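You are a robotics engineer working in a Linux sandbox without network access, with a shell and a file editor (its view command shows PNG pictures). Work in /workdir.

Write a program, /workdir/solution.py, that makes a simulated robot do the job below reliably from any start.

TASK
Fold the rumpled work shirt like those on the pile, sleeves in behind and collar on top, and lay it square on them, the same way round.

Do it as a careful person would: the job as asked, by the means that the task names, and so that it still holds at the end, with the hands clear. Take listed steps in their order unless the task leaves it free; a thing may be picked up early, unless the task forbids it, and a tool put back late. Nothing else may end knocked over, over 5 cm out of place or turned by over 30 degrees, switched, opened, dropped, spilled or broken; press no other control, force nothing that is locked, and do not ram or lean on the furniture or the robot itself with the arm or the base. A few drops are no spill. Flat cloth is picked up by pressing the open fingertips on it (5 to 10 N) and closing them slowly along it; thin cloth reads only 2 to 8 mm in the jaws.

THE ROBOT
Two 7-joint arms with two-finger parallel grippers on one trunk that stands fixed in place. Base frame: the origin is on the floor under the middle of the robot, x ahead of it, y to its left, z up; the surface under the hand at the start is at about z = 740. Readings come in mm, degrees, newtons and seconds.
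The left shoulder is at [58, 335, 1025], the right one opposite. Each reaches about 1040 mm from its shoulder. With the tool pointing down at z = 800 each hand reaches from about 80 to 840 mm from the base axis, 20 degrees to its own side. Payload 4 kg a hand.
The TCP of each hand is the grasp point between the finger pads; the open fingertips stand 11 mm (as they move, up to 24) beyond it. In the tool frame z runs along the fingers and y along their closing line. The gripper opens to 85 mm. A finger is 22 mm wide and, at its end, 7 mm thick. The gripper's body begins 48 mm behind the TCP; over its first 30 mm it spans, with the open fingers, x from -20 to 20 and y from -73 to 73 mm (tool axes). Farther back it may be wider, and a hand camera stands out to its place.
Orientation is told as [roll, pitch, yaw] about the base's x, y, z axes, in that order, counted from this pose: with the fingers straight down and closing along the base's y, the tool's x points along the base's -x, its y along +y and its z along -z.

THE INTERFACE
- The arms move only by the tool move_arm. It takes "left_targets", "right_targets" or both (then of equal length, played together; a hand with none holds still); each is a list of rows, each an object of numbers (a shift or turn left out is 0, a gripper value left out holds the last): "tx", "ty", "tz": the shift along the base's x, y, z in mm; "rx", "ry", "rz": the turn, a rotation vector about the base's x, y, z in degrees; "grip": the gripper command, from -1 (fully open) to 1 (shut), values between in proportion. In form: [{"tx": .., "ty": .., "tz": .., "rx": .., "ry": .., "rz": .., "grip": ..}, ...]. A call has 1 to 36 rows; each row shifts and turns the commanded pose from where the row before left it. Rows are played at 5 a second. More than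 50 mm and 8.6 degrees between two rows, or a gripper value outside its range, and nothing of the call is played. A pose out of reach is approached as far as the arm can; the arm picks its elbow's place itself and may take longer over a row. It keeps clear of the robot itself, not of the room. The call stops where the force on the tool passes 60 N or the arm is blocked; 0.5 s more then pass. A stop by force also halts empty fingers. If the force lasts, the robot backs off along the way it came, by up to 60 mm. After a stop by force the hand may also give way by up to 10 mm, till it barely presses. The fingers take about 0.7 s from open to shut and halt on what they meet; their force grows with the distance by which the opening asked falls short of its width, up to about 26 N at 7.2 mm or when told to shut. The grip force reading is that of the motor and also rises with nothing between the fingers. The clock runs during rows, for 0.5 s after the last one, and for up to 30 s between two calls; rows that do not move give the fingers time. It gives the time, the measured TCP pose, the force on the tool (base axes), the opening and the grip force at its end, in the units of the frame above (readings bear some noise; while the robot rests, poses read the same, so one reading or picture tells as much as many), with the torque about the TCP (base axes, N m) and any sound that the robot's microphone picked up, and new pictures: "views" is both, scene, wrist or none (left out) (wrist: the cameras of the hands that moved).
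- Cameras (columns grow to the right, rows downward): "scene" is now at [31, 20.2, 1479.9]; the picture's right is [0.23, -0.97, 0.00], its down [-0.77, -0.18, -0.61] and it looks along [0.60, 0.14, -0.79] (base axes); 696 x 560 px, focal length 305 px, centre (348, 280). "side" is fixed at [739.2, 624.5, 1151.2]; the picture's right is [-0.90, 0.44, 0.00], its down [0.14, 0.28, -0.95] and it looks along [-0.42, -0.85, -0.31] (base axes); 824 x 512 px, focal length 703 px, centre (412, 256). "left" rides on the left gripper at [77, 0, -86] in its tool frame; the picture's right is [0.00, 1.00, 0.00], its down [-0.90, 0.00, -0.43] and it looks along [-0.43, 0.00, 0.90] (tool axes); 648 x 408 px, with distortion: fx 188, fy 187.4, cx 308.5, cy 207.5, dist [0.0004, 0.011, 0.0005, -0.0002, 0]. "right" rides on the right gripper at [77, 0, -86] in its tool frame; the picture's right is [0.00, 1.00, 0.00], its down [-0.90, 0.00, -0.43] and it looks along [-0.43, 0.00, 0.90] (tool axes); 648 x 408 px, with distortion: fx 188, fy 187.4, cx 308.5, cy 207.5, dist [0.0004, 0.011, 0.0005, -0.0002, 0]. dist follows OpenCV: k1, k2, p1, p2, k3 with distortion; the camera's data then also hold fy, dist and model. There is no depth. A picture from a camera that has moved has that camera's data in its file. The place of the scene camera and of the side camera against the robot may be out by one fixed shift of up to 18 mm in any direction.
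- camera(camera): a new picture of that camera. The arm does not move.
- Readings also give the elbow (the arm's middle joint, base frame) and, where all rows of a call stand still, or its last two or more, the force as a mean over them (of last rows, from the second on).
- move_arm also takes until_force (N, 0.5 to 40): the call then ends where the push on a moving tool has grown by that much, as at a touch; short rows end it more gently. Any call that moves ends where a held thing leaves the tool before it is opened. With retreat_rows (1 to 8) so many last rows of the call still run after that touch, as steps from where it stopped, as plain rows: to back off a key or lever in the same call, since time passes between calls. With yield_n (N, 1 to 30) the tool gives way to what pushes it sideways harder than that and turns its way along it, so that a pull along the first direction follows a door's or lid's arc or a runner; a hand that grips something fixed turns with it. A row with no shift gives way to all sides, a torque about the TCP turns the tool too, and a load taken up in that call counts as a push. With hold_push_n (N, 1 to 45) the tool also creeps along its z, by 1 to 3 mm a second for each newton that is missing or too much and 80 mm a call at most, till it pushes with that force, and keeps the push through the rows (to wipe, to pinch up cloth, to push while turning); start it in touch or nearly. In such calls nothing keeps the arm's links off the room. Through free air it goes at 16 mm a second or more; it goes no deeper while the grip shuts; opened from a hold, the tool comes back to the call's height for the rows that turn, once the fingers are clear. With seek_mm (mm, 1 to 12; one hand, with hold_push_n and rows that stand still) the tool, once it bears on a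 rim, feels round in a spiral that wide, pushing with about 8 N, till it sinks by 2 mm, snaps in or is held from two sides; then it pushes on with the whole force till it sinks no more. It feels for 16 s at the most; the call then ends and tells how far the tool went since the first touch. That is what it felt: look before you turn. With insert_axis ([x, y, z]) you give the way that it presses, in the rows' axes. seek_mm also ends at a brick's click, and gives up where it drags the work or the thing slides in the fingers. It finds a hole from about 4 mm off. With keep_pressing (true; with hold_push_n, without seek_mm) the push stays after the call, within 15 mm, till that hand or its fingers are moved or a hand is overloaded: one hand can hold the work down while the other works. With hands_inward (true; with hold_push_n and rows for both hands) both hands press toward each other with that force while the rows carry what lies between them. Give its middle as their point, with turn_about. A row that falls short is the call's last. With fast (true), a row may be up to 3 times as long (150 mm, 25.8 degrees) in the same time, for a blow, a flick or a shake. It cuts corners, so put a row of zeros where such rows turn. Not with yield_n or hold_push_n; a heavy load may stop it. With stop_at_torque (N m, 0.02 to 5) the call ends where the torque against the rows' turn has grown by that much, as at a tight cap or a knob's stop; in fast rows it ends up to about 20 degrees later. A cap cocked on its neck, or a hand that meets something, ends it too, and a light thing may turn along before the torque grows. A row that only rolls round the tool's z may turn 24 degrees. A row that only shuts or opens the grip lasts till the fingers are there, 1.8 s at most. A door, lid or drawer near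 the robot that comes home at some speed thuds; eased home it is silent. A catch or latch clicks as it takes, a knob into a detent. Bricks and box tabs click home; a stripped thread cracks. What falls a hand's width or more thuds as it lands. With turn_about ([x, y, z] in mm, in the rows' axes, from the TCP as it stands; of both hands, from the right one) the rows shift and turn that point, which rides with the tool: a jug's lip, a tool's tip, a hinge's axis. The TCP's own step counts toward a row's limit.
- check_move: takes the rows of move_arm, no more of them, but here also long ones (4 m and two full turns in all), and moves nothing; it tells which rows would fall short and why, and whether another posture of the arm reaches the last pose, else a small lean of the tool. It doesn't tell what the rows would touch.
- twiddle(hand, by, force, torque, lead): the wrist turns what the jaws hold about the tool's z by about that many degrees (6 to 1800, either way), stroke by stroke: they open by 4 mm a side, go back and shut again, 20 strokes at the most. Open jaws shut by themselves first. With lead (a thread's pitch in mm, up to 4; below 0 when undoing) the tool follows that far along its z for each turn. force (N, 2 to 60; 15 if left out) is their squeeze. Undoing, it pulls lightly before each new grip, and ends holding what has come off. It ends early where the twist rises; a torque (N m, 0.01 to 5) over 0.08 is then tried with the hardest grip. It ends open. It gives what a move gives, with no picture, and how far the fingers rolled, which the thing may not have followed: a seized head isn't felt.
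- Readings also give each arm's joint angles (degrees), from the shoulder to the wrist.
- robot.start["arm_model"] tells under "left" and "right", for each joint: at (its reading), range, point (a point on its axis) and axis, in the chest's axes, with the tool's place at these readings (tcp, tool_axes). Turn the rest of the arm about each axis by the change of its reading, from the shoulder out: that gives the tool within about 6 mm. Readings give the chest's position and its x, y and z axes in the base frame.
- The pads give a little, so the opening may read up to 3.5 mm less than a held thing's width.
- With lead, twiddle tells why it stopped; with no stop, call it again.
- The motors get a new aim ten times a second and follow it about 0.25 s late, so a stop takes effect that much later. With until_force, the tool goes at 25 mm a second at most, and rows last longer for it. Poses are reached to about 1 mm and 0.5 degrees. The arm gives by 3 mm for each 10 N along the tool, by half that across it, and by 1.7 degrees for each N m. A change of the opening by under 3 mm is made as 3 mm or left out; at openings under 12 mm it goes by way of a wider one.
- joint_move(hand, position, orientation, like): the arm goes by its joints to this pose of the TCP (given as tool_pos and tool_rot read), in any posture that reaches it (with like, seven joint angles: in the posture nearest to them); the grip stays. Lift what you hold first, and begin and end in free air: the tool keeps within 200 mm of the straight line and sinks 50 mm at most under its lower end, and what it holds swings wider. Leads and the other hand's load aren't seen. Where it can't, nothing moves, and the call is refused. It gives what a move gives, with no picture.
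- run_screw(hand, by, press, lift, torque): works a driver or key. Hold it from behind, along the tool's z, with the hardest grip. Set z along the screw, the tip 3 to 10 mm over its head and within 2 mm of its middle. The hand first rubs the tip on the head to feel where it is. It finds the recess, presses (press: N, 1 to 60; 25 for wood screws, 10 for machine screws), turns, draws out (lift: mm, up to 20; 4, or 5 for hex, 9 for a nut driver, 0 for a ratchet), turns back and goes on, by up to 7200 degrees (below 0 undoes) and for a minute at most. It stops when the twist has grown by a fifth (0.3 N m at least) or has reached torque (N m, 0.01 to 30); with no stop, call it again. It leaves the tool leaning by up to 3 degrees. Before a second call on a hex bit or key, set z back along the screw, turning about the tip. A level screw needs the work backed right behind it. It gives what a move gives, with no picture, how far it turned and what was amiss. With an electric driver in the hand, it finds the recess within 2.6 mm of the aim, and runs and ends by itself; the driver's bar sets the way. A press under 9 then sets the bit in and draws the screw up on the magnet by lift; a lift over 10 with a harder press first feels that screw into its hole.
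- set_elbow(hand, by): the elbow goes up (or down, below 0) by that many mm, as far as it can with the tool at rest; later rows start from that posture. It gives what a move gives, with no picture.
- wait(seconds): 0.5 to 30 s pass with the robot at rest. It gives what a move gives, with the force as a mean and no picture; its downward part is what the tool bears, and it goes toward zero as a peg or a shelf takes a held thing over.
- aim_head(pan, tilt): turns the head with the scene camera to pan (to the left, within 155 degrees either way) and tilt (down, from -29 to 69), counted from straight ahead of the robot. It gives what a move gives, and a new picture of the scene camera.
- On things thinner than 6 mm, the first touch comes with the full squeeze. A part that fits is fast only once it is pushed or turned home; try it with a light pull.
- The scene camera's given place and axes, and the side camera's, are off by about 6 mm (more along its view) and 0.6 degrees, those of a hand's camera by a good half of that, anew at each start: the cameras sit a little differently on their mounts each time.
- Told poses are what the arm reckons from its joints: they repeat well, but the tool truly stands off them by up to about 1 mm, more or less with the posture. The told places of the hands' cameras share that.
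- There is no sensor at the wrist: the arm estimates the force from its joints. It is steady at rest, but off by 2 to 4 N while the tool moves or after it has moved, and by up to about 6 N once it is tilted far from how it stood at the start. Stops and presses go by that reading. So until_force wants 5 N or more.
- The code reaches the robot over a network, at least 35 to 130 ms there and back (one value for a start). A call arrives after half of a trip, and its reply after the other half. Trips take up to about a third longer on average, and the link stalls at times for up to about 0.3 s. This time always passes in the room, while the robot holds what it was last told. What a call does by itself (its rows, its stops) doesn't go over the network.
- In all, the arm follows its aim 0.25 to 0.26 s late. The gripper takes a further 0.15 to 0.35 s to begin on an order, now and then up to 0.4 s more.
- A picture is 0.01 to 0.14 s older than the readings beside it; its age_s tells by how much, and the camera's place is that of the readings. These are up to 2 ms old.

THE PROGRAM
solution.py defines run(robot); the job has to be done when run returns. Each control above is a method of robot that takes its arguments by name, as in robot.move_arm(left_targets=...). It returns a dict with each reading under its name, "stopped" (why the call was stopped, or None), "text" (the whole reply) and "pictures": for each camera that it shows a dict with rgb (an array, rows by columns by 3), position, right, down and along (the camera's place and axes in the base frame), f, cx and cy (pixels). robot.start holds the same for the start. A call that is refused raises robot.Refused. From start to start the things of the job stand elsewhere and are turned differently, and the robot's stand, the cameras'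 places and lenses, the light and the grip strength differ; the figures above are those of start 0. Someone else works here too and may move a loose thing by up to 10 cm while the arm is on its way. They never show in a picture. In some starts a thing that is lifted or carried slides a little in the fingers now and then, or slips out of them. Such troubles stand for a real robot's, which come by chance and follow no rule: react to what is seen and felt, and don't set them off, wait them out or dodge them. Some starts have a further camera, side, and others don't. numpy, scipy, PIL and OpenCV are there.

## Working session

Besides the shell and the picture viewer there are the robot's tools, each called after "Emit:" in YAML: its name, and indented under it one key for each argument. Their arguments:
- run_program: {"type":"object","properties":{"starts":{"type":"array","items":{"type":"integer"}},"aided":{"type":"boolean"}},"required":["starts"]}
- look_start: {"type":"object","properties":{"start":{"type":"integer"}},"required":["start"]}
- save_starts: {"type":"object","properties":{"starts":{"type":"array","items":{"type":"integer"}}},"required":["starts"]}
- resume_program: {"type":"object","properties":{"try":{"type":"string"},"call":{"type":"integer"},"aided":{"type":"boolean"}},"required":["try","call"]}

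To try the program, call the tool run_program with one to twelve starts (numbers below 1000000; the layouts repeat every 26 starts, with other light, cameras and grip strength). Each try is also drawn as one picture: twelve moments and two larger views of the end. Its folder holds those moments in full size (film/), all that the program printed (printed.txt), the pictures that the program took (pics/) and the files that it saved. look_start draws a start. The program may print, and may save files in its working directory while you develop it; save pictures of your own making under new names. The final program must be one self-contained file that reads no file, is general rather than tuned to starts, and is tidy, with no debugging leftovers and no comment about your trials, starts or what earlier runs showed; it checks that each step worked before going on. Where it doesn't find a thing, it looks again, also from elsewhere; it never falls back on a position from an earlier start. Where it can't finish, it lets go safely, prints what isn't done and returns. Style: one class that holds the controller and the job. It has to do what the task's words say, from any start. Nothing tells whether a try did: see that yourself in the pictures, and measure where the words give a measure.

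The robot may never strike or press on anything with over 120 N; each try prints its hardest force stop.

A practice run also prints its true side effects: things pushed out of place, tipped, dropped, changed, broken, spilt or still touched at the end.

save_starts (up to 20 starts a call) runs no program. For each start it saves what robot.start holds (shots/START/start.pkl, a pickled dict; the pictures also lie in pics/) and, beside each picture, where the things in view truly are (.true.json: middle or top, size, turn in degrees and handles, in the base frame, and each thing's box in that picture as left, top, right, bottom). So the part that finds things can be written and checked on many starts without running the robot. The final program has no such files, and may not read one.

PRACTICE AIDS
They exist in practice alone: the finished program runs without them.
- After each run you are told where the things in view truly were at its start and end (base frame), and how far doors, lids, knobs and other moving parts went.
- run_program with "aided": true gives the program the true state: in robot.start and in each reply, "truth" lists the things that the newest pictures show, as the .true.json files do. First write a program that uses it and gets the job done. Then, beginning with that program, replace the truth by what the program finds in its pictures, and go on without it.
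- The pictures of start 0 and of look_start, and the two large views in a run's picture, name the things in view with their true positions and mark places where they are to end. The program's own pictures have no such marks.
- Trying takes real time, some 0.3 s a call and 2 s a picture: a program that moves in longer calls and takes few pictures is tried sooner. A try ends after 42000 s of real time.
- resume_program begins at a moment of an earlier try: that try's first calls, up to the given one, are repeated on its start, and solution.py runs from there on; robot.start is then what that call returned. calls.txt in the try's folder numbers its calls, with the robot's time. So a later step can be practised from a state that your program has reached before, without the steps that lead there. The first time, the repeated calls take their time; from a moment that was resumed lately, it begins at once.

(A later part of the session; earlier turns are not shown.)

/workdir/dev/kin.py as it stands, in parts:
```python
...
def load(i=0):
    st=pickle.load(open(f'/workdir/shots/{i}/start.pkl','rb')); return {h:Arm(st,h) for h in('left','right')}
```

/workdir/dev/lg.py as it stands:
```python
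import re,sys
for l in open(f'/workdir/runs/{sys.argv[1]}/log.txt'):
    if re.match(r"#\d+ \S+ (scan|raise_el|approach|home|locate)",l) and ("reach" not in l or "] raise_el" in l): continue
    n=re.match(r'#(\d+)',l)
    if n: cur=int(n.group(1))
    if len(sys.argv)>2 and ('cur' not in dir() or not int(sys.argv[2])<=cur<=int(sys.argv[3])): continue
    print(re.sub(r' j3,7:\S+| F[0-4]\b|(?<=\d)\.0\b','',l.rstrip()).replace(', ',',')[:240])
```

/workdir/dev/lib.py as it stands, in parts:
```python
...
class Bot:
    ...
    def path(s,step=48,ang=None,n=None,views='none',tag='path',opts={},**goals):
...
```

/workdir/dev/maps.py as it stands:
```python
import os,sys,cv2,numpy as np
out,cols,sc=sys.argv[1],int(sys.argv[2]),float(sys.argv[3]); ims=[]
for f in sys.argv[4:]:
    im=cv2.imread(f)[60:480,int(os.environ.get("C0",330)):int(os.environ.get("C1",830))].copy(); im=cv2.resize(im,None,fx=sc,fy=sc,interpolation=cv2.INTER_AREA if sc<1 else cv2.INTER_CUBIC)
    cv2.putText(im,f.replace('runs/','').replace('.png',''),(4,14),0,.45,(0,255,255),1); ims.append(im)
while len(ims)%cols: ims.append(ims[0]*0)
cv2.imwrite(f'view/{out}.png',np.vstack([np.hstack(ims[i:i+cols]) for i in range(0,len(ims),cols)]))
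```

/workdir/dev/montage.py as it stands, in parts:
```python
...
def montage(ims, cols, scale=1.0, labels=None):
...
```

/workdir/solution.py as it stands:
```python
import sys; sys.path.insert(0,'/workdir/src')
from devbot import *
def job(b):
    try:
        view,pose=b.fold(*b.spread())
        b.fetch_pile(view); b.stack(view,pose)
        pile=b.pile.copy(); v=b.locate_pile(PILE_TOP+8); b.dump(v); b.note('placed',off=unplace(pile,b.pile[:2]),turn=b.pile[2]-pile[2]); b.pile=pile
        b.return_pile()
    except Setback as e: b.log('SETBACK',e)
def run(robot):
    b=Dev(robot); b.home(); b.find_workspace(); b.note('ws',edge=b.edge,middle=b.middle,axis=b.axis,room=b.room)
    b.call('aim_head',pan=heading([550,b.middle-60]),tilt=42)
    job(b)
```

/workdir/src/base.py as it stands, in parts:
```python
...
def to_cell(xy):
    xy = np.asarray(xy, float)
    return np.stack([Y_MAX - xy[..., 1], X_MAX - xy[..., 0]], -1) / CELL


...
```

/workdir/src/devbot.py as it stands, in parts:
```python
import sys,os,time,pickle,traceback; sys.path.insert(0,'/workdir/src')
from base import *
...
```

View /workdir/view/a.png

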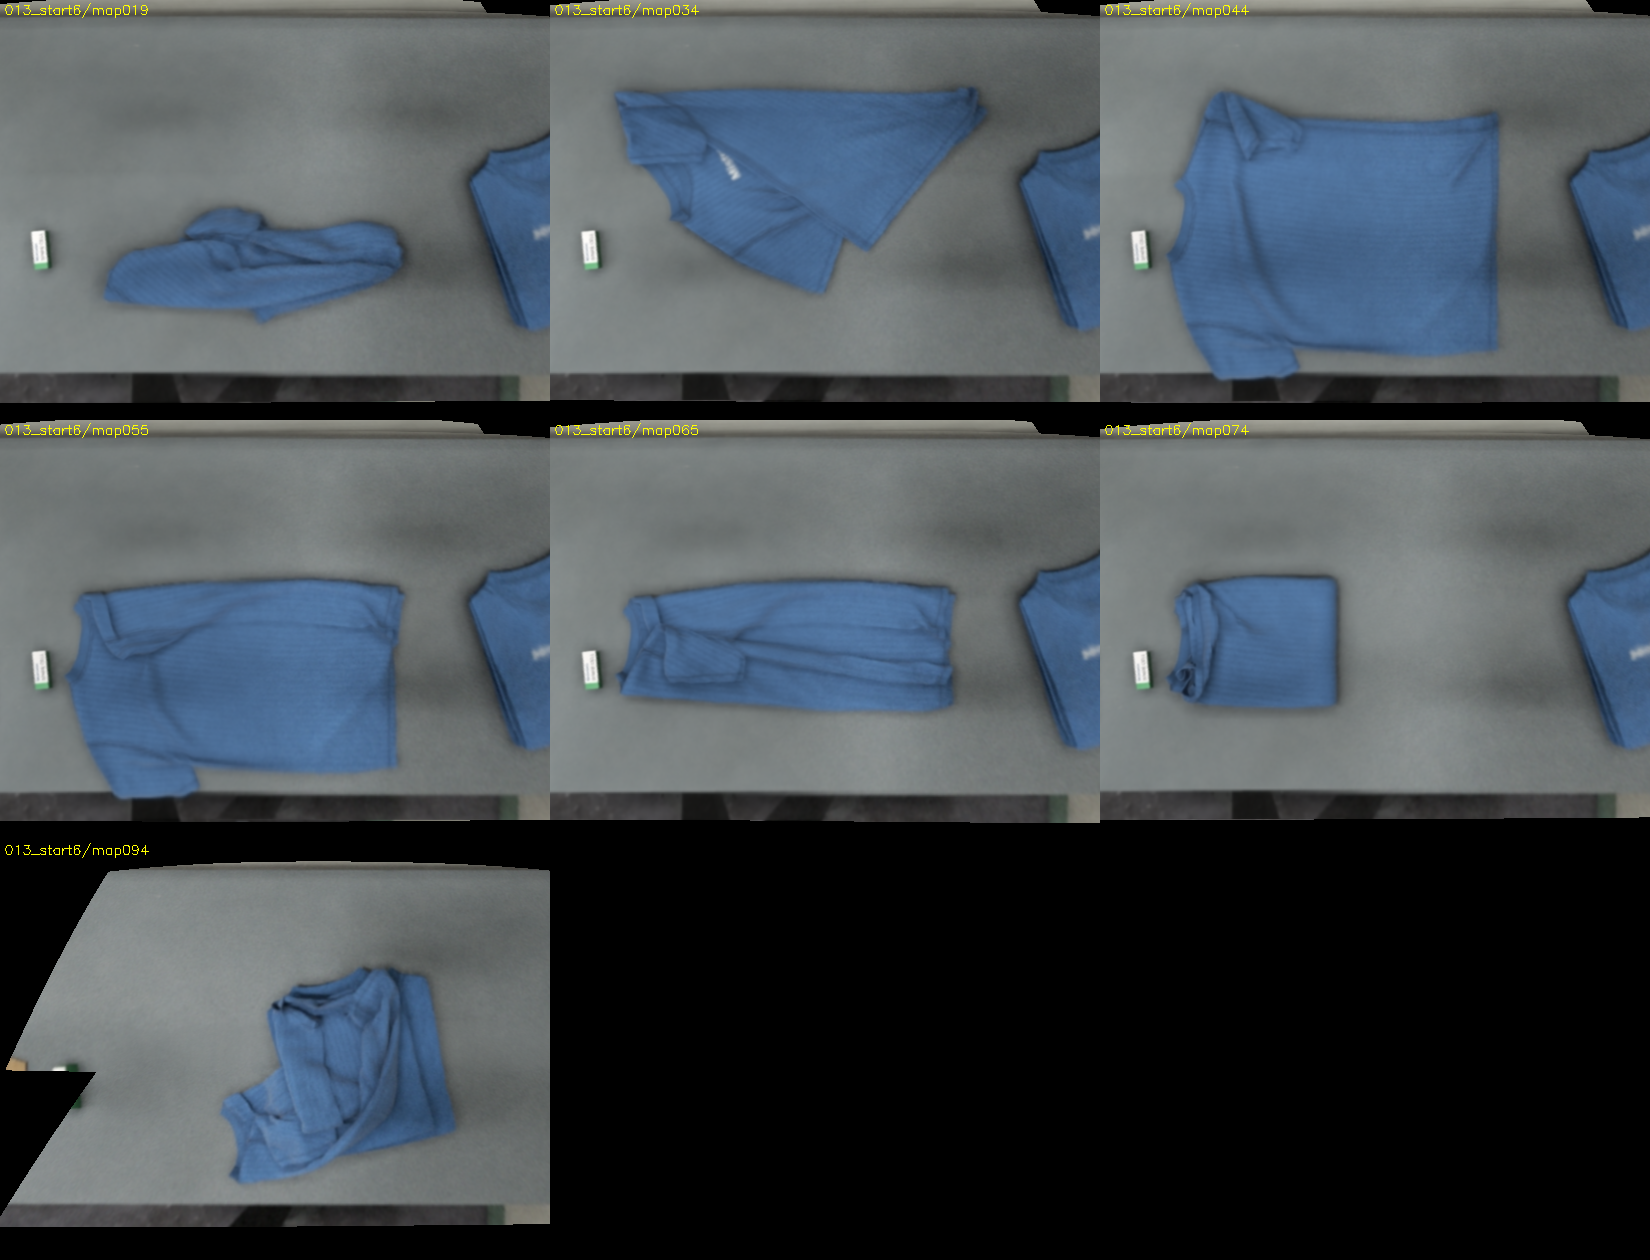

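```bash
cd /workdir; python3 dev/lg.py 013_start21 | grep -vE 'lay<|release<|trail<|lay_by_diagonal<sp'; echo; python3 dev/lg.py 013_start22 | grep -vE 'lay<|release<|trail<|lay_by_diagonal<sp'; C0=360 C1=920 python3 dev/maps.py a 4 .75 $(ls runs/013_start21/map*.png | tail -n +2) $(ls runs/013_start22/map*.png | tail -n +2)
```

```text
   >> pile pose=[624.3,-586.7,14.6] true=[[626,-584,769,15],[630,-588,749,12]]
   >> ws edge=270 middle=-29.9 axis=560 room=759.8
#7 [27|63] run<<module>(0) L[656,290,1077] w85.3 t3 R[423,-580,1074] w85.3 t0
     T [[520,-120,795],[429,-126,741],[496,-113,741],[494,-254,741]] neck [504,-168,744] 0.13 873
   >> flat? pose=[451,-227,70.9] collar=15 length=651.6 skew=-11.3 hem=-10.5 widths=[235.3,122.7,0] up=0 creases=0.036
   >> side sign=1 pose=[-3.2,2.7,367.8] cost=43.9 expected=0 up=0
   >> side sign=-1 pose=[856.3,-524.8,109.1] cost=42.7 expected=0 up=0
#13 [43.1|618] pinch<trail(6) L[505,-138,776] w6.9 t0 R[441,-549,1075] w85.3 t0
     T [[477,-217,747],[451,-85,742],[502,115,748],[578,-102,743]] neck [481,-60,741] 0.21 828
#24 [71.5|1220] pinch<lay_by_diagonal(6) L[490,119,770] w3.2 t0 R[472,-459,1029] w85.3 t0
#30 [86.8|1701] pinch<lay_by_diagonal(6) L[490,180,1160] w2.8 t0 R[521,-304,770] w4.8 t0
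     T [[788,-414,748],[503,-167,759],[774,327,741],[284,-186,746]] neck [423,165,742] 0.71 769
   >> flat? pose=[536,-318,76.6] collar=7.8 length=641.6 skew=24.4 hem=-9.7 widths=[531.1,484.6,429.8] up=1 creases=0.066
   >> side sign=1 pose=[576.2,-361.5,103.1] cost=22.1 expected=1 up=1
   >> side sign=-1 pose=[911.7,-248.1,142.5] cost=4 expected=1 up=1
#40 [116.7|2155] pinch<lay_by_side(6) L[315,-78,771] w3.2 t0 R[781,-412,771] w3.2 t3
     T [[785,-349,748],[371,-372,742],[245,143,688],[765,198,754]] neck [562,291,742] 0.9 767
   >> flat? pose=[576,-363,90.9] collar=2.6 length=657.2 skew=-0.51 hem=1.3 widths=[464.2,466.2,464.1] up=0 creases=0.005
#48 [143.8|2721] pinch<fold_side(6) L[828,202,757] w3.6 t14 R[797,-342,757] w3.2 t5
#49 [146.8|2826] fold_over<fold_side(11) L[583,190,755] w3.6 t0 R[631,-339,754] w3.2 t0
     T [[597,-345,747],[372,-371,742],[245,143,688],[566,190,751]] neck [561,292,742] 0.71 790
   >> sides edges=[[-229.5,136.7],[-235.7,138.4],[-231.3,132.7],[-304.9,125.3],[-283,121]] neck=[-1.8,659.1]
#57 [163.6|3017] pinch<fold_side(6) L[292,187,757] w3.2 t9 R[360,-362,756] w3.2 t4
#58 [166.9|3137] fold_over<fold_side(13) L[568,184,756] w3.2 t0 F5 R[516,-350,754] w3.2 t0
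     T [[595,-350,748],[534,-363,750],[507,192,756],[561,187,749]] neck [555,292,742] 0.48 791
   >> sides edges=[[-125.3,130.7],[-131.7,138.4],[-129.3,128.9],[-118.9,123.2],[-107,117]] neck=[-5.6,658.9]
#64 [184.3|3475] pinch<fold_hem(6) L[484,-361,767] w4.8 t34 R[681,-340,763] w5.2 t4
#65 [189.1|3661] fold_over<fold_hem(21) L[461,251,763] w4.8 t1 R[660,273,763] w4.8 t25
     T [[578,296,767],[493,287,782],[505,189,750],[562,185,748]] neck [555,291,742] 0.24 803
   >> package edges=[[0,0],[-129,129.2],[-131.8,134.5],[-125.4,135.2]] ends=[346.4,681.2]
   >> pile pose=[624.4,-586.5,14.8] true=[[626,-584,769,15],[630,-588,749,12]]
#78 [219.3|3931] slide_pile<fetch_pile(22) L[679,180,1076] w85.3 t7 R[624,-456,888] w70.4 t0
   >> pile pose=[610,-263.9,17.6] true=[[611,-262,769,18],[615,-267,749,15]]
   >> stack pose=[584.4,-344.2,92.3] sides=[-123,135.2]
#86 [241.1|4336] pinch<stack(6) L[673,270,771] w6.4 t6 R[458,263,775] w4.8 t26
#87 [244.2|4478] stack<job(12) L[682,60,1084] w6.4 t13 R[467,51,1085] w4.8 t15
#88 [248.1|4634] stack<job(16) L[399,-212,1125] w6 t11 R[464,-415,1125] w4.8 t0
#89 [251.7|4786] stack<job(15) L[679,-123,804] w6 t11 R[743,-327,802] w4.8 t0
   >> pile pose=[608.2,-259.4,16.1] true=[[611,-262,769,18],[615,-267,749,15]]
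     T [[624,-182,816],[733,-272,808],[374,-300,741],[529,-210,813]] neck [569,-113,769] 0.28 840
   >> placed off=[-4.8,-0.4] turn=-1.5
   >> pile pose=[608,-259.2,15.8] true=[[611,-262,769,18],[615,-267,749,15]]
#102 [280.4|5073] slide_pile<return_pile(23) L[451,335,1074] w30 t0 R[614,-396,892] w70.4 t15
   >> pile pose=[629.6,-581.1,15.7] true=[[633,-583,769,17],[638,-585,749,15]]

   >> pile pose=[645.8,-753.4,-7.9] true=[[649,-758,769,-8],[652,-768,749,-11]]
   >> ws edge=366 middle=-38 axis=656 room=932
#7 [25.3|59] run<<module>(0) L[657,290,1075] w85.1 t3 R[733,-639,1075] w85.1 t21
     T [[670,-113,795],[579,-117,741],[647,-106,741],[641,-247,741]] neck [654,-161,744] 0.13 873
   >> flat? pose=[598,-215,71] collar=15 length=650.9 skew=-11.6 hem=-11.2 widths=[238.4,126.5,0] up=0 creases=0.036
   >> side sign=1 pose=[140.5,12.9,7.9] cost=42.9 expected=0 up=0
   >> side sign=-1 pose=[985.6,-536.9,105.9] cost=43.1 expected=0 up=0
#13 [39|557] pinch<trail(6) L[662,-132,776] w4.8 t11 R[439,-558,1076] w85.1 t0
     T [[607,-282,768],[552,-126,741],[651,96,741],[690,-114,741]] neck [607,-25,752] 0.21 834
#24 [65.9|1146] pinch<lay_by_diagonal(6) L[659,106,770] w3.5 t0 R[567,-467,1029] w85.1 t0
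#32 [82.6|1680] pinch<lay_by_diagonal(6) L[586,172,1159] w3.3 t6 R[510,-229,770] w3.3 t0
     T [[874,-451,753],[599,-133,757],[861,337,746],[386,-191,747]] neck [527,162,742] 0.71 769
   >> flat? pose=[631,-328,77.2] collar=7.3 length=655.8 skew=27.5 hem=-12.9 widths=[222,475.3,427.4] up=1 creases=0.054
   >> side sign=1 pose=[254.4,21.6,357.8] cost=26.6 expected=0 up=1
   >> side sign=-1 pose=[1011.6,-258.5,141.1] cost=2.6 expected=1 up=1
#45 [112.2|2153] pinch<lay_by_side(6) L[418,-75,770] w2.4 t0 R[872,-434,773] w2.4 t20
     T [[896,-361,757],[472,-370,742],[351,154,691],[844,195,746]] neck [662,285,742] 0.9 769
   >> flat? pose=[678,-365,91.8] collar=2 length=649.3 skew=-2.7 hem=-0.554 widths=[464.6,464.3,470.5] up=0 creases=0.007
#58 [139.3|2604] pinch<fold_side(6) L[918,200,760] w4.4 t33 R[898,-349,759] w2.9 t23
#59 [142.4|2717] fold_over<fold_side(12) L[680,185,755] w4.4 t0 R[734,-347,755] w2.9 t0
     T [[681,-371,766],[472,-369,742],[349,155,697],[622,178,753]] neck [666,288,742] 0.68 778
   >> sides edges=[[-230.8,113.5],[-237.6,115],[-242.8,105.5],[-302.1,100.1],[-292.3,92.2]] neck=[4.1,648.8]
#69 [161.2|2923] pinch<fold_side(6) L[385,184,755] w2.4 t0 R[462,-358,755] w2.9 t0
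#70 [164.2|3025] fold_over<fold_side(12) L[662,185,755] w2.4 t0 R[618,-345,754] w2.9 t0
     T [[677,-373,769],[622,-354,749],[627,201,760],[622,178,745]] neck [662,288,742] 0.44 787
   >> sides edges=[[-131,109.5],[-133.5,111],[-128.7,103.7],[-116,98.1],[-106.2,89.9]] neck=[0.3,648.4]
#77 [184.3|3442] pinch<fold_hem(6) L[574,-343,767] w3.5 t36 R[759,-334,760] w5.5 t4
#78 [188.9|3631] fold_over<fold_hem(20) L[566,220,763] w3.5 t12 R[751,230,764] w5.5 t33
     T [[667,234,795],[614,249,779],[624,195,751],[622,177,746]] neck [662,288,742] 0.22 799
   >> package edges=[[-126.2,93.8],[-131.3,108.8],[-127.9,108.3],[-122.8,111.3]] ends=[325.9,658.1]
   >> pile pose=[645.6,-753.6,-7.9] true=[[649,-758,769,-8],[652,-768,749,-11]]
#90 [214.2|3817] slide_pile<fetch_pile(28) L[731,172,1076] w85.1 t18 R[645,-418,888] w68.9 t0
   >> pile pose=[683.3,-227.7,-21.3] true=[[689,-226,767,-22],[682,-389,749,-25]]
   >> stack pose=[639.5,-358.5,88.4] sides=[-120.4,114]
#98 [235.1|4078] pinch<stack(6) L[749,250,772] w5.3 t7 R[558,256,777] w4.4 t31
#99 [238.9|4236] stack<job(12) L[743,39,1084] w5.3 t22 R[552,44,1085] w4.4 t21
#100 [242.5|4380] stack<job(15) L[544,-75,1125] w4.8 t11 R[475,-252,1125] w4.4 t0
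#101 [246.3|4568] stack<job(15) L[817,-181,803] w4.8 t37 R[748,-358,803] w4.4 t0
   >> pile pose=[671.5,-324.9,0.3] true=[[689,-226,767,-22],[682,-389,749,-25]]
     T [[775,-199,822],[793,-317,814],[461,-110,745],[603,-94,820]] neck [786,-114,759] 0.28 850
   >> placed off=[94.9,24.3] turn=21.6
   >> pile pose=[670.9,-329.7,0.2] true=[[682,-389,749,-25],[689,-226,767,-22]]
#120 [283.1|5040] slide_pile<return_pile(25) L[450,372,1075] w29.9 t0 R[657,-567,892] w69.5 t15
SETBACK the pile was not found again
```

View /workdir/view/a.png

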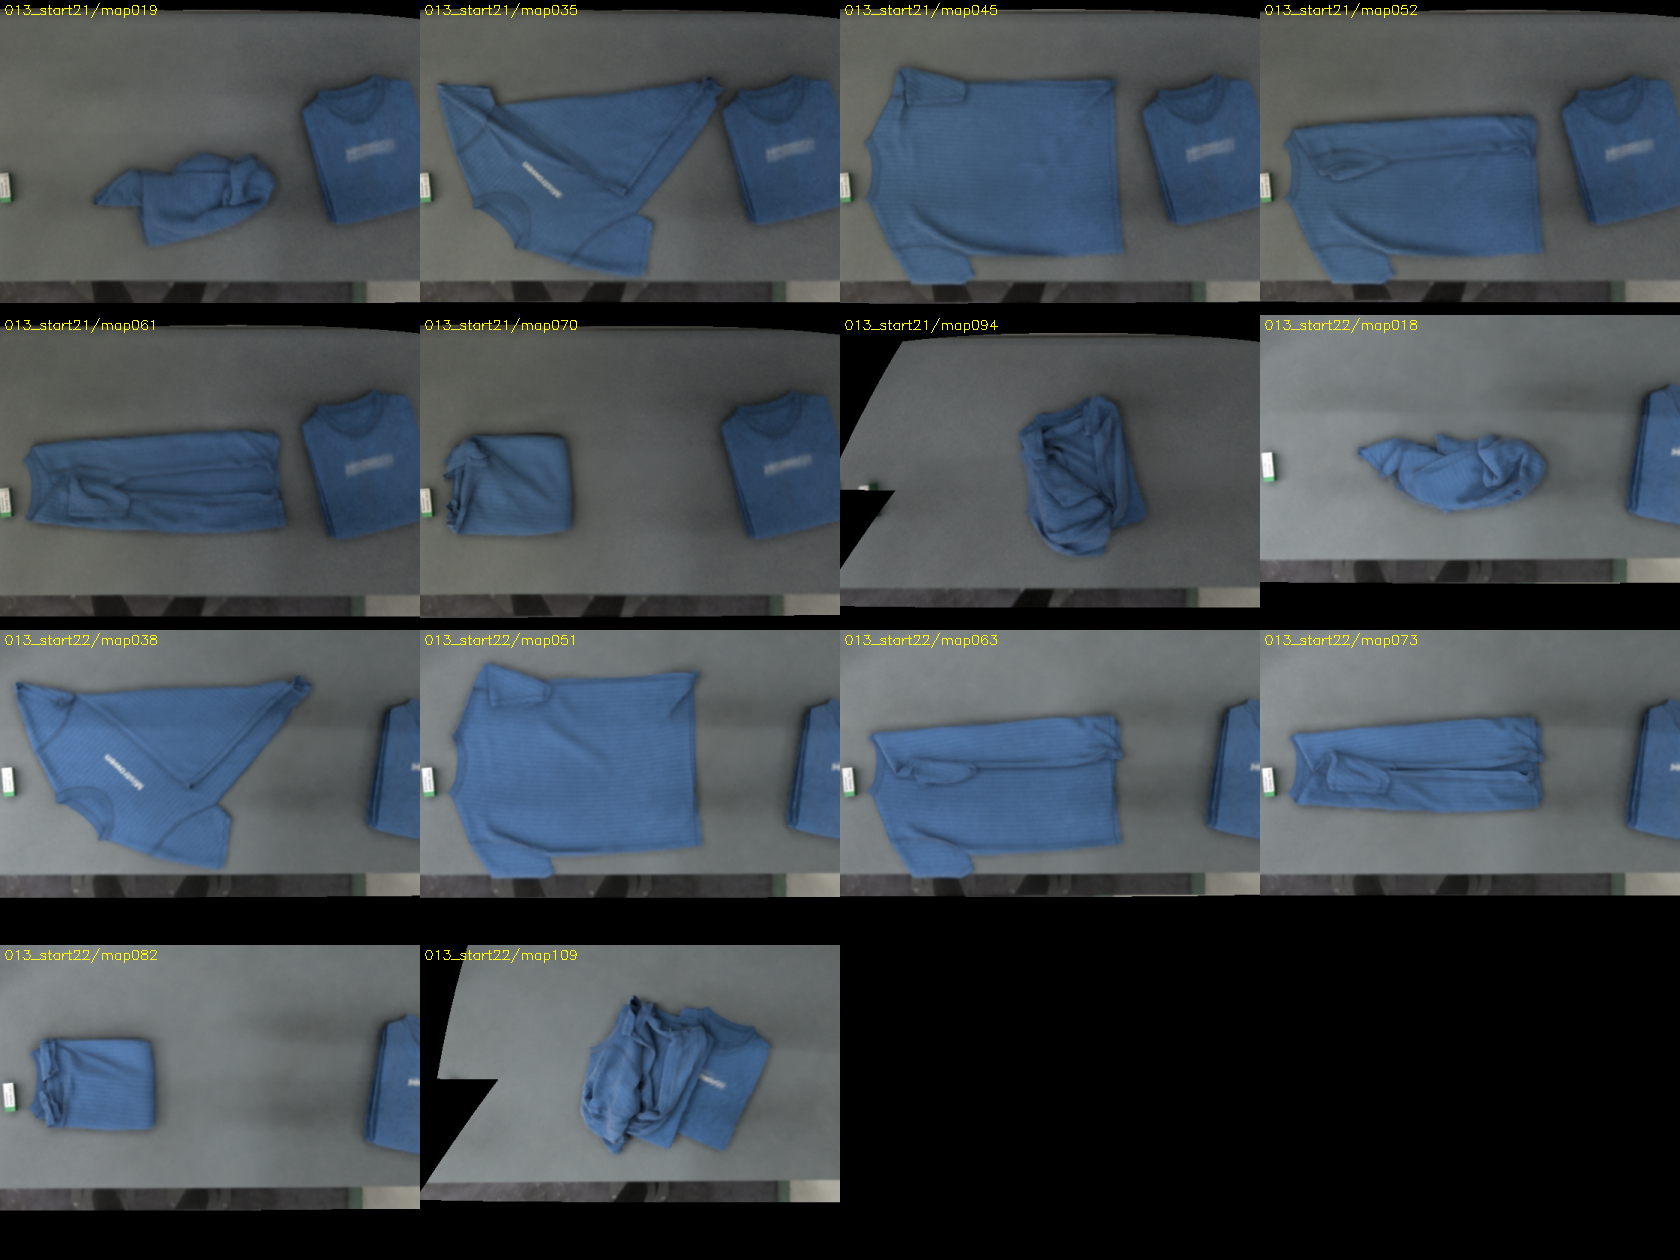

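```bash
cd /workdir
cat runs/009_start4/solution.py; cut -c1-250 runs/009_start4/log.txt | tail -14; cat runs/010_start4/solution.py;  cut -c1-250 runs/010_start4/log.txt | tail -22; grep -A12 -E '^#70' runs/013_start6/texts.txt | cut -c1-400 | head -30
```

```text
import sys,os; sys.path.insert(0,'/workdir/dev')
from lib import *
def pile(b,pan):
    b.head(pan,40); t=[t for t in b.things() if 'folded' in t['name']]
    for x in t: b.log('   PILE',{k:v for k,v in x.items() if k!='box'})
    t=t[0]; a=np.radians(t['yaw']); return np.array(t['centre']),P(np.cos(a),np.sin(a),0)
def shove(b,c,d,far,w):
    p=c-d*(143+40); p[2]=TZ+4-(22-tip(w)); y=yaw_for('right',p,ang(d)+90)
    b.carry(step=110,right=[(p+[0,0,130],y,gw(w))])
    b.carry(right=[p+[0,0,20],p])
    for i in range(3): b.carry(step=15,right=[p+d*(29+far)*(i+1)/3],tag='push')
    b.carry(right=[p+d*far,p+d*far+[0,0,150]])
    b.carry(step=110,right=[P(400,-200,1100)])
def run(robot):
    b=Bot3(robot); b.home()
    b.carry(step=110,right=[P(400,-200,1100)])
    c,d=pile(b,-45)
    shove(b,c,-d,110,85); c,d=pile(b,-45)
    shove(b,c,d,110,60); c,d=pile(b,-45)
    b.carry(step=110,right=[(P(c[0]-120,c[1],1080),180,-1)],views='wrist')
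#1 [8.1|16s] home L[481, 290, 1100] w85.1 F[1, 0, -1] R[488, -394, 1062] w85.1 F[0, -1, 0] 
#2 [16.4|33s] home L[480, 290, 1100] w85.1 F[1, 0, -1] R[480, -290, 1100] w85.1 F[-1, 0, 0] 
     J [4.8, 15.1, -0.6, 78.8, 0.2, 86.2, -5.4] [12.1, 14.9, 9.5, 79.2, -2.5, 86.3, -3.0]
#3 [18.2|38s] carry(2) L[480, 290, 1100] w85.1 F[0, 0, 0] R[401, -200, 1122] w85.1 F[-1, -1, 0] 
#4 [19.5|41s] head L[480, 290, 1100] w85.1 F[0, 0, 0] R[401, -200, 1122] w85.1 F[-1, -1, 0] 
     T [[565, -206, 795], [482, -243, 741], [540, -208, 741], [586, -342, 741]] neck [567, -257, 744] 0.13 873.0
import sys,os; sys.path.insert(0,'/workdir/dev')
from lib import *
def pile(b,pan):
    b.carry(step=110,right=[(P(450,-560,1100),180,-1)],views='wrist'); t=[t for t in b.things() if 'folded' in t['name']]
    for x in t: b.log('   PILE',{k:v for k,v in x.items() if k!='box'})
    t=t[0]; a=np.radians(t['yaw']); return np.array(t['centre']),P(np.cos(a),np.sin(a),0)
def shove(b,c,d,far,w):
    p=c-d*(143+40); p[2]=TZ+4-(22-tip(w)); y=yaw_for('right',p,ang(d)+90)
    b.carry(step=110,right=[(p+[0,0,130],y,gw(w))])
    b.carry(right=[p+[0,0,20],p])
    for i in range(3): b.carry(step=15,right=[p+d*(29+far)*(i+1)/3],tag='push')
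    b.carry(right=[p+d*far,p+d*far+[0,0,150]])
def run(robot):
    b=Bot3(robot); b.home()
    c,d=pile(b,-45)
    shove(b,c,-d,110,85); c,d=pile(b,-45)
    shove(b,c,d,110,60); c,d=pile(b,-45)
    b.carry(step=110,right=[(P(c[0]-120,c[1],1080),180,-1)],views='wrist')
#4 [20.7|45s] carry(5) L[480, 290, 1100] w85.1 F[0, 0, 0] R[549, -876, 884] w85.1 F[-1, 0, 0] 
#5 [22.8|49s] carry(4) L[480, 290, 1100] w85.1 F[0, 0, 0] R[551, -879, 755] w85.1 F[0, 0, 1] 
#6 [24.2|54s] push(4) L[480, 290, 1100] w85.1 F[0, 0, 0] R[547, -832, 755] w85.1 F[0, -1, 0] 
#7 [25.6|61s] push(4) L[480, 290, 1100] w85.1 F[0, 0, 0] R[544, -786, 755] w85.1 F[-1, -4, 2] 
#8 [27.0|67s] push(4) L[480, 290, 1100] w85.1 F[0, 0, 0] R[540, -739, 754] w85.1 F[0, -2, 1] 
#9 [28.6|71s] carry(5) L[480, 290, 1100] w85.1 F[0, -1, 0] R[541, -769, 904] w85.1 F[-1, 0, 0] 
#10 [30.3|76s] carry(5) L[480, 290, 1100] w85.1 F[0, -1, 0] R[450, -559, 1122] w85.1 F[0, -1, 1] 
     T [[565, -206, 795], [482, -243, 741], [540, -208, 741], [586, -342, 741]] neck [567, -257, 744] 0.13 873.0
   PILE {'name': 'folded work shirt', 'centre': [519.0, -581.0, 769.0], 'size': [286.0, 372.0, 20.0], 'yaw': -82.0, 'tilt': 0, 'foot_top_z': [760.0, 779.0]}
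   PILE {'name': 'folded work shirt', 'centre': [523.0, -580.0, 749.0], 'size': [286.0, 372.0, 20.0], 'yaw': -84.0, 'tilt': 0, 'foot_top_z': [736.0, 762.0]}
#11 [32.2|81s] carry(5) L[480, 290, 1100] w85.1 F[0, 0, -1] R[495, -400, 892] w60.4 F[-1, -1, 1] 
#12 [33.6|83s] carry(4) L[480, 290, 1100] w85.1 F[0, 0, -1] R[493, -400, 762] w60.4 F[0, 0, 0] 
#13 [35.0|87s] push(4) L[480, 290, 1100] w85.1 F[0, 0, -1] R[500, -445, 762] w60.4 F[-1, 1, 2] 
#14 [36.5|94s] push(4) L[480, 290, 1100] w85.1 F[0, 0, -1] R[506, -491, 762] w60.4 F[-2, 2, 2] 
#15 [37.9|101s] push(4) L[480, 290, 1100] w85.1 F[0, 0, -1] R[513, -538, 763] w60.4 F[-1, 3, 1] 
#16 [39.6|106s] carry(5) L[480, 290, 1100] w85.1 F[0, 0, 0] R[509, -509, 913] w60.4 F[-1, 0, -1] 
#17 [41.4|111s] carry(5) L[480, 290, 1100] w85.1 F[0, 0, 0] R[449, -561, 1121] w85.1 F[0, 0, 0] 
     T [[565, -206, 795], [482, -243, 741], [540, -208, 741], [586, -342, 741]] neck [567, -257, 744] 0.13 873.0
   PILE {'name': 'folded work shirt', 'centre': [537.0, -689.0, 769.0], 'size': [286.0, 372.0, 20.0], 'yaw': -81.0, 'tilt': 0, 'foot_top_z': [760.0, 779.0]}
   PILE {'name': 'folded work shirt', 'centre': [541.0, -680.0, 749.0], 'size': [286.0, 372.0, 20.0], 'yaw': -83.0, 'tilt': 0, 'foot_top_z': [736.0, 762.0]}
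#18 [42.4|114s] carry(2) L[480, 290, 1100] w85.1 F[0, 0, -1] R[418, -688, 1102] w85.1 F[-1, 1, 0] 
     T [[565, -206, 795], [482, -243, 741], [540, -208, 741], [586, -342, 741]] neck [567, -257, 744] 0.13 873.0
#70
t: 183.9
left_tool_pos: [469.3, -440.0, 784.3]
left_tool_rot: [-4.2, 40.0, 134.0]
left_wrist_force: [-1.1, 1.4, 0.2]
left_wrist_torque: [0.01, -0.07, 0.1]
left_width: 3.6
left_grip_force: 7.4
left_joint angles: [71.3, 73.3, 10.4, 40.2, 18.6, 33.0, -39.6]
left_elbow: [194.1, -49.9, 1143.9]
right_tool_pos: [645.4, -451.3, 783.5]
right_tool_rot: [-4.1, 0.1, 179.0]
right_wrist_force: [1.1, -0.7, -2.7]
```

```bash
cd /workdir; cat > dev/zoom.py <<'E'
# zoom.py out cols scale files... : crop around the shirt outline stored in viewNNN.npz
import sys,cv2,numpy as np
sys.path.insert(0,'/workdir/src'); from base import to_cell
out,cols,sc=sys.argv[1],int(sys.argv[2]),float(sys.argv[3]); ims=[]
for f in sys.argv[4:]:
    r,n=f.split('/'); d=np.load(f'/workdir/runs/{r}/view{int(n):03d}.npz'); c=to_cell(d['o']); a,b=np.maximum(c.min(0)-15,0).astype(int),(c.max(0)+15).astype(int)
    im=np.clip((d['c'][a[1]:b[1],a[0]:b[0],::-1].astype(float)-20)*1.6,0,255).astype(np.uint8); im=cv2.resize(im,None,fx=sc,fy=sc,interpolation=cv2.INTER_CUBIC)
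    cv2.putText(im,f.replace('_start','.'),(4,14),0,.45,(0,255,255),1); ims.append(im)
sys.path.insert(0,'/workdir/dev'); from montage import montage
cv2.imwrite(f'/workdir/view/{out}.png',montage(ims,cols))
E
python3 dev/zoom.py a 2 2 013_start21/{52,61} 013_start22/{63,73}; python3 dev/zoom.py b 3 2.4 013_start21/70 013_start22/82 013_start6/74; grep -n "" runs/013_start21/calls.txt | sed -n '70,86p' | cut -c1-150
```

```text
70:70 199.9 s set_elbow
71:71 202.4 s move_arm
72:72 205.0 s move_arm
73:73 205.9 s set_elbow
74:74 208.6 s move_arm
75:75 210.9 s set_elbow
76:76 213.3 s move_arm
77:77 214.2 s set_elbow
78:78 219.3 s move_arm
79:79 221.6 s move_arm
80:80 223.2 s move_arm
81:81 225.6 s move_arm
82:82 227.9 s move_arm
83:83 230.9 s move_arm
84:84 231.9 s set_elbow
85:85 232.8 s set_elbow
86:86 241.1 s move_arm
```

View /workdir/view/a.png

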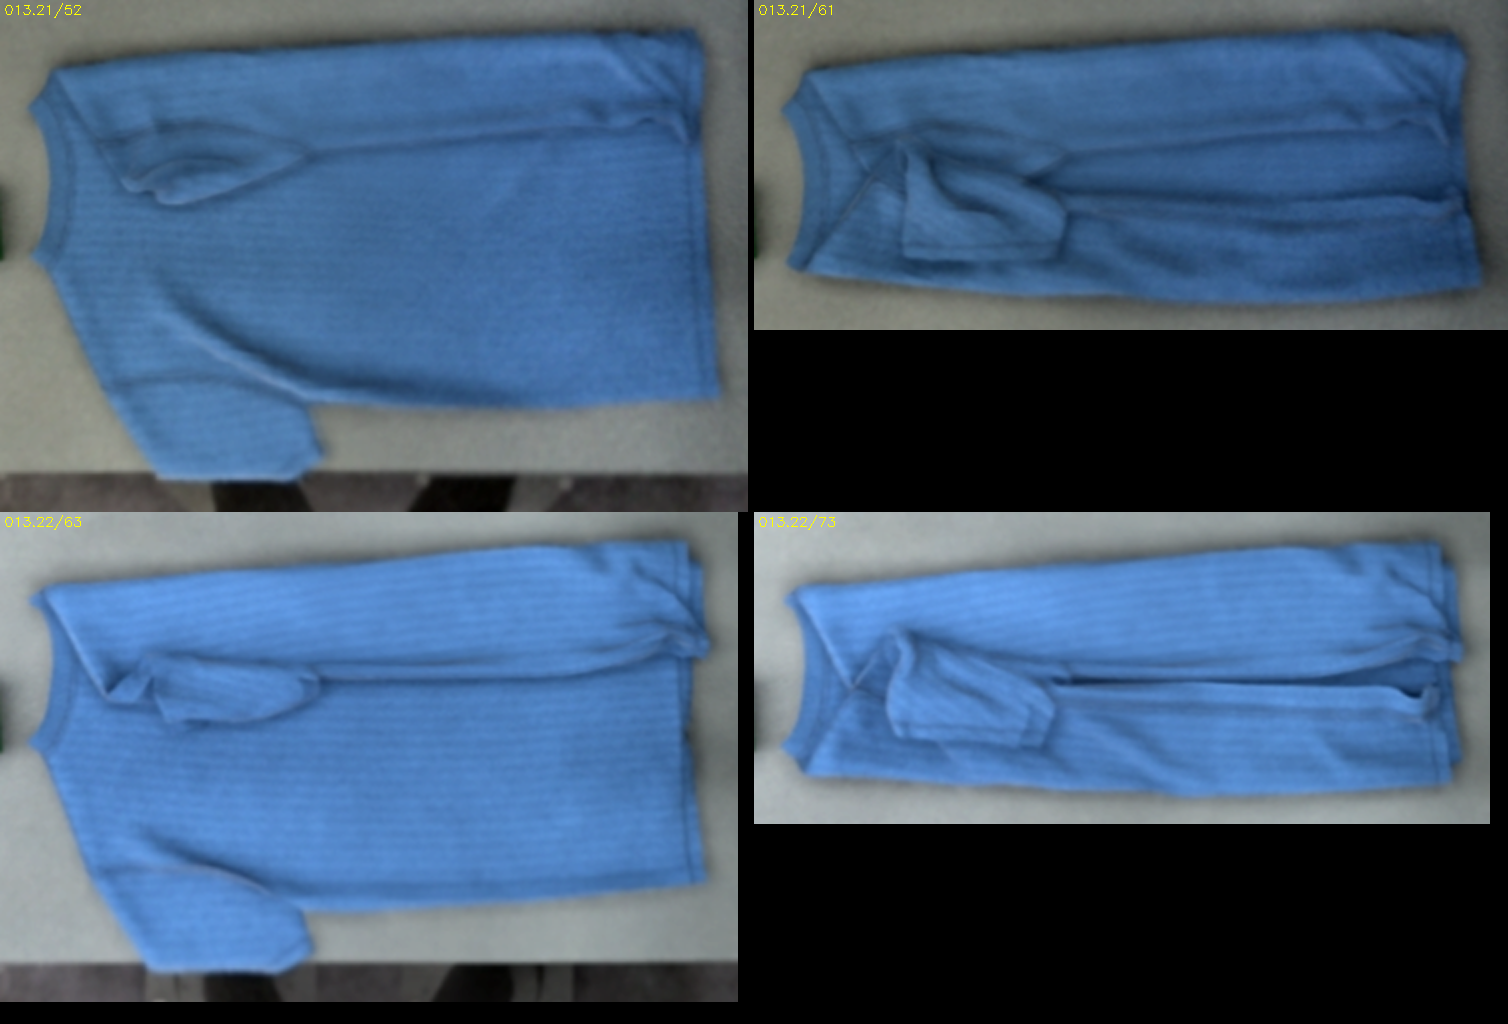

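View /workdir/view/b.png

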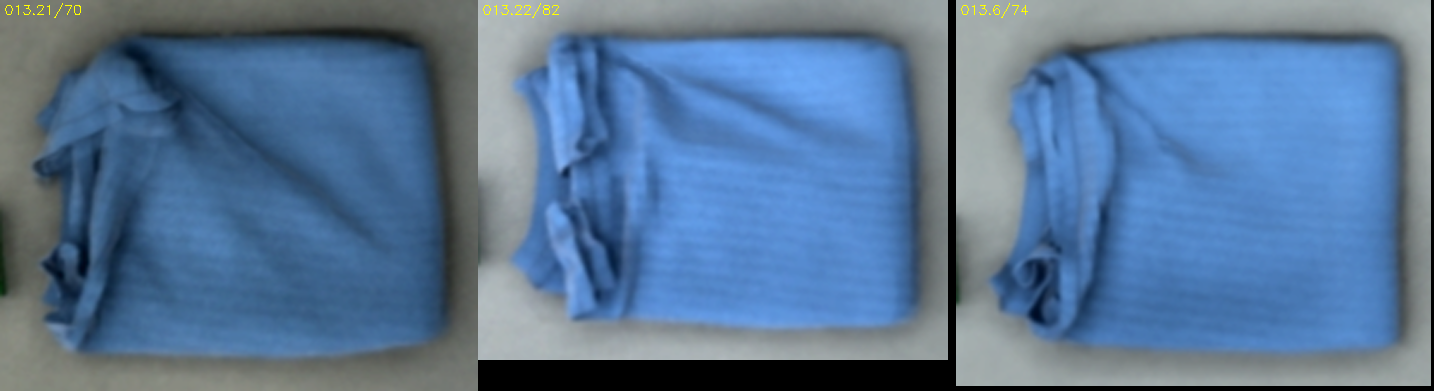

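```bash
cd /workdir && ls && wc -l src/*.py solution.py dev/*.py
```

```text
dev
pics
runs
shots
solution.py
src
start0
view
  762 src/base.py
   33 src/devbot.py
   13 solution.py
   41 dev/dry.py
   96 dev/exp007.py
   30 dev/geo.py
   36 dev/kin.py
    7 dev/lg.py
  156 dev/lib.py
    7 dev/maps.py
   55 dev/mock.py
   28 dev/mock2.py
   16 dev/montage.py
   12 dev/pics.py
   12 dev/sol_full.py
   13 dev/tws.py
   30 dev/vis.py
   10 dev/zoom.py
 1357 total
```

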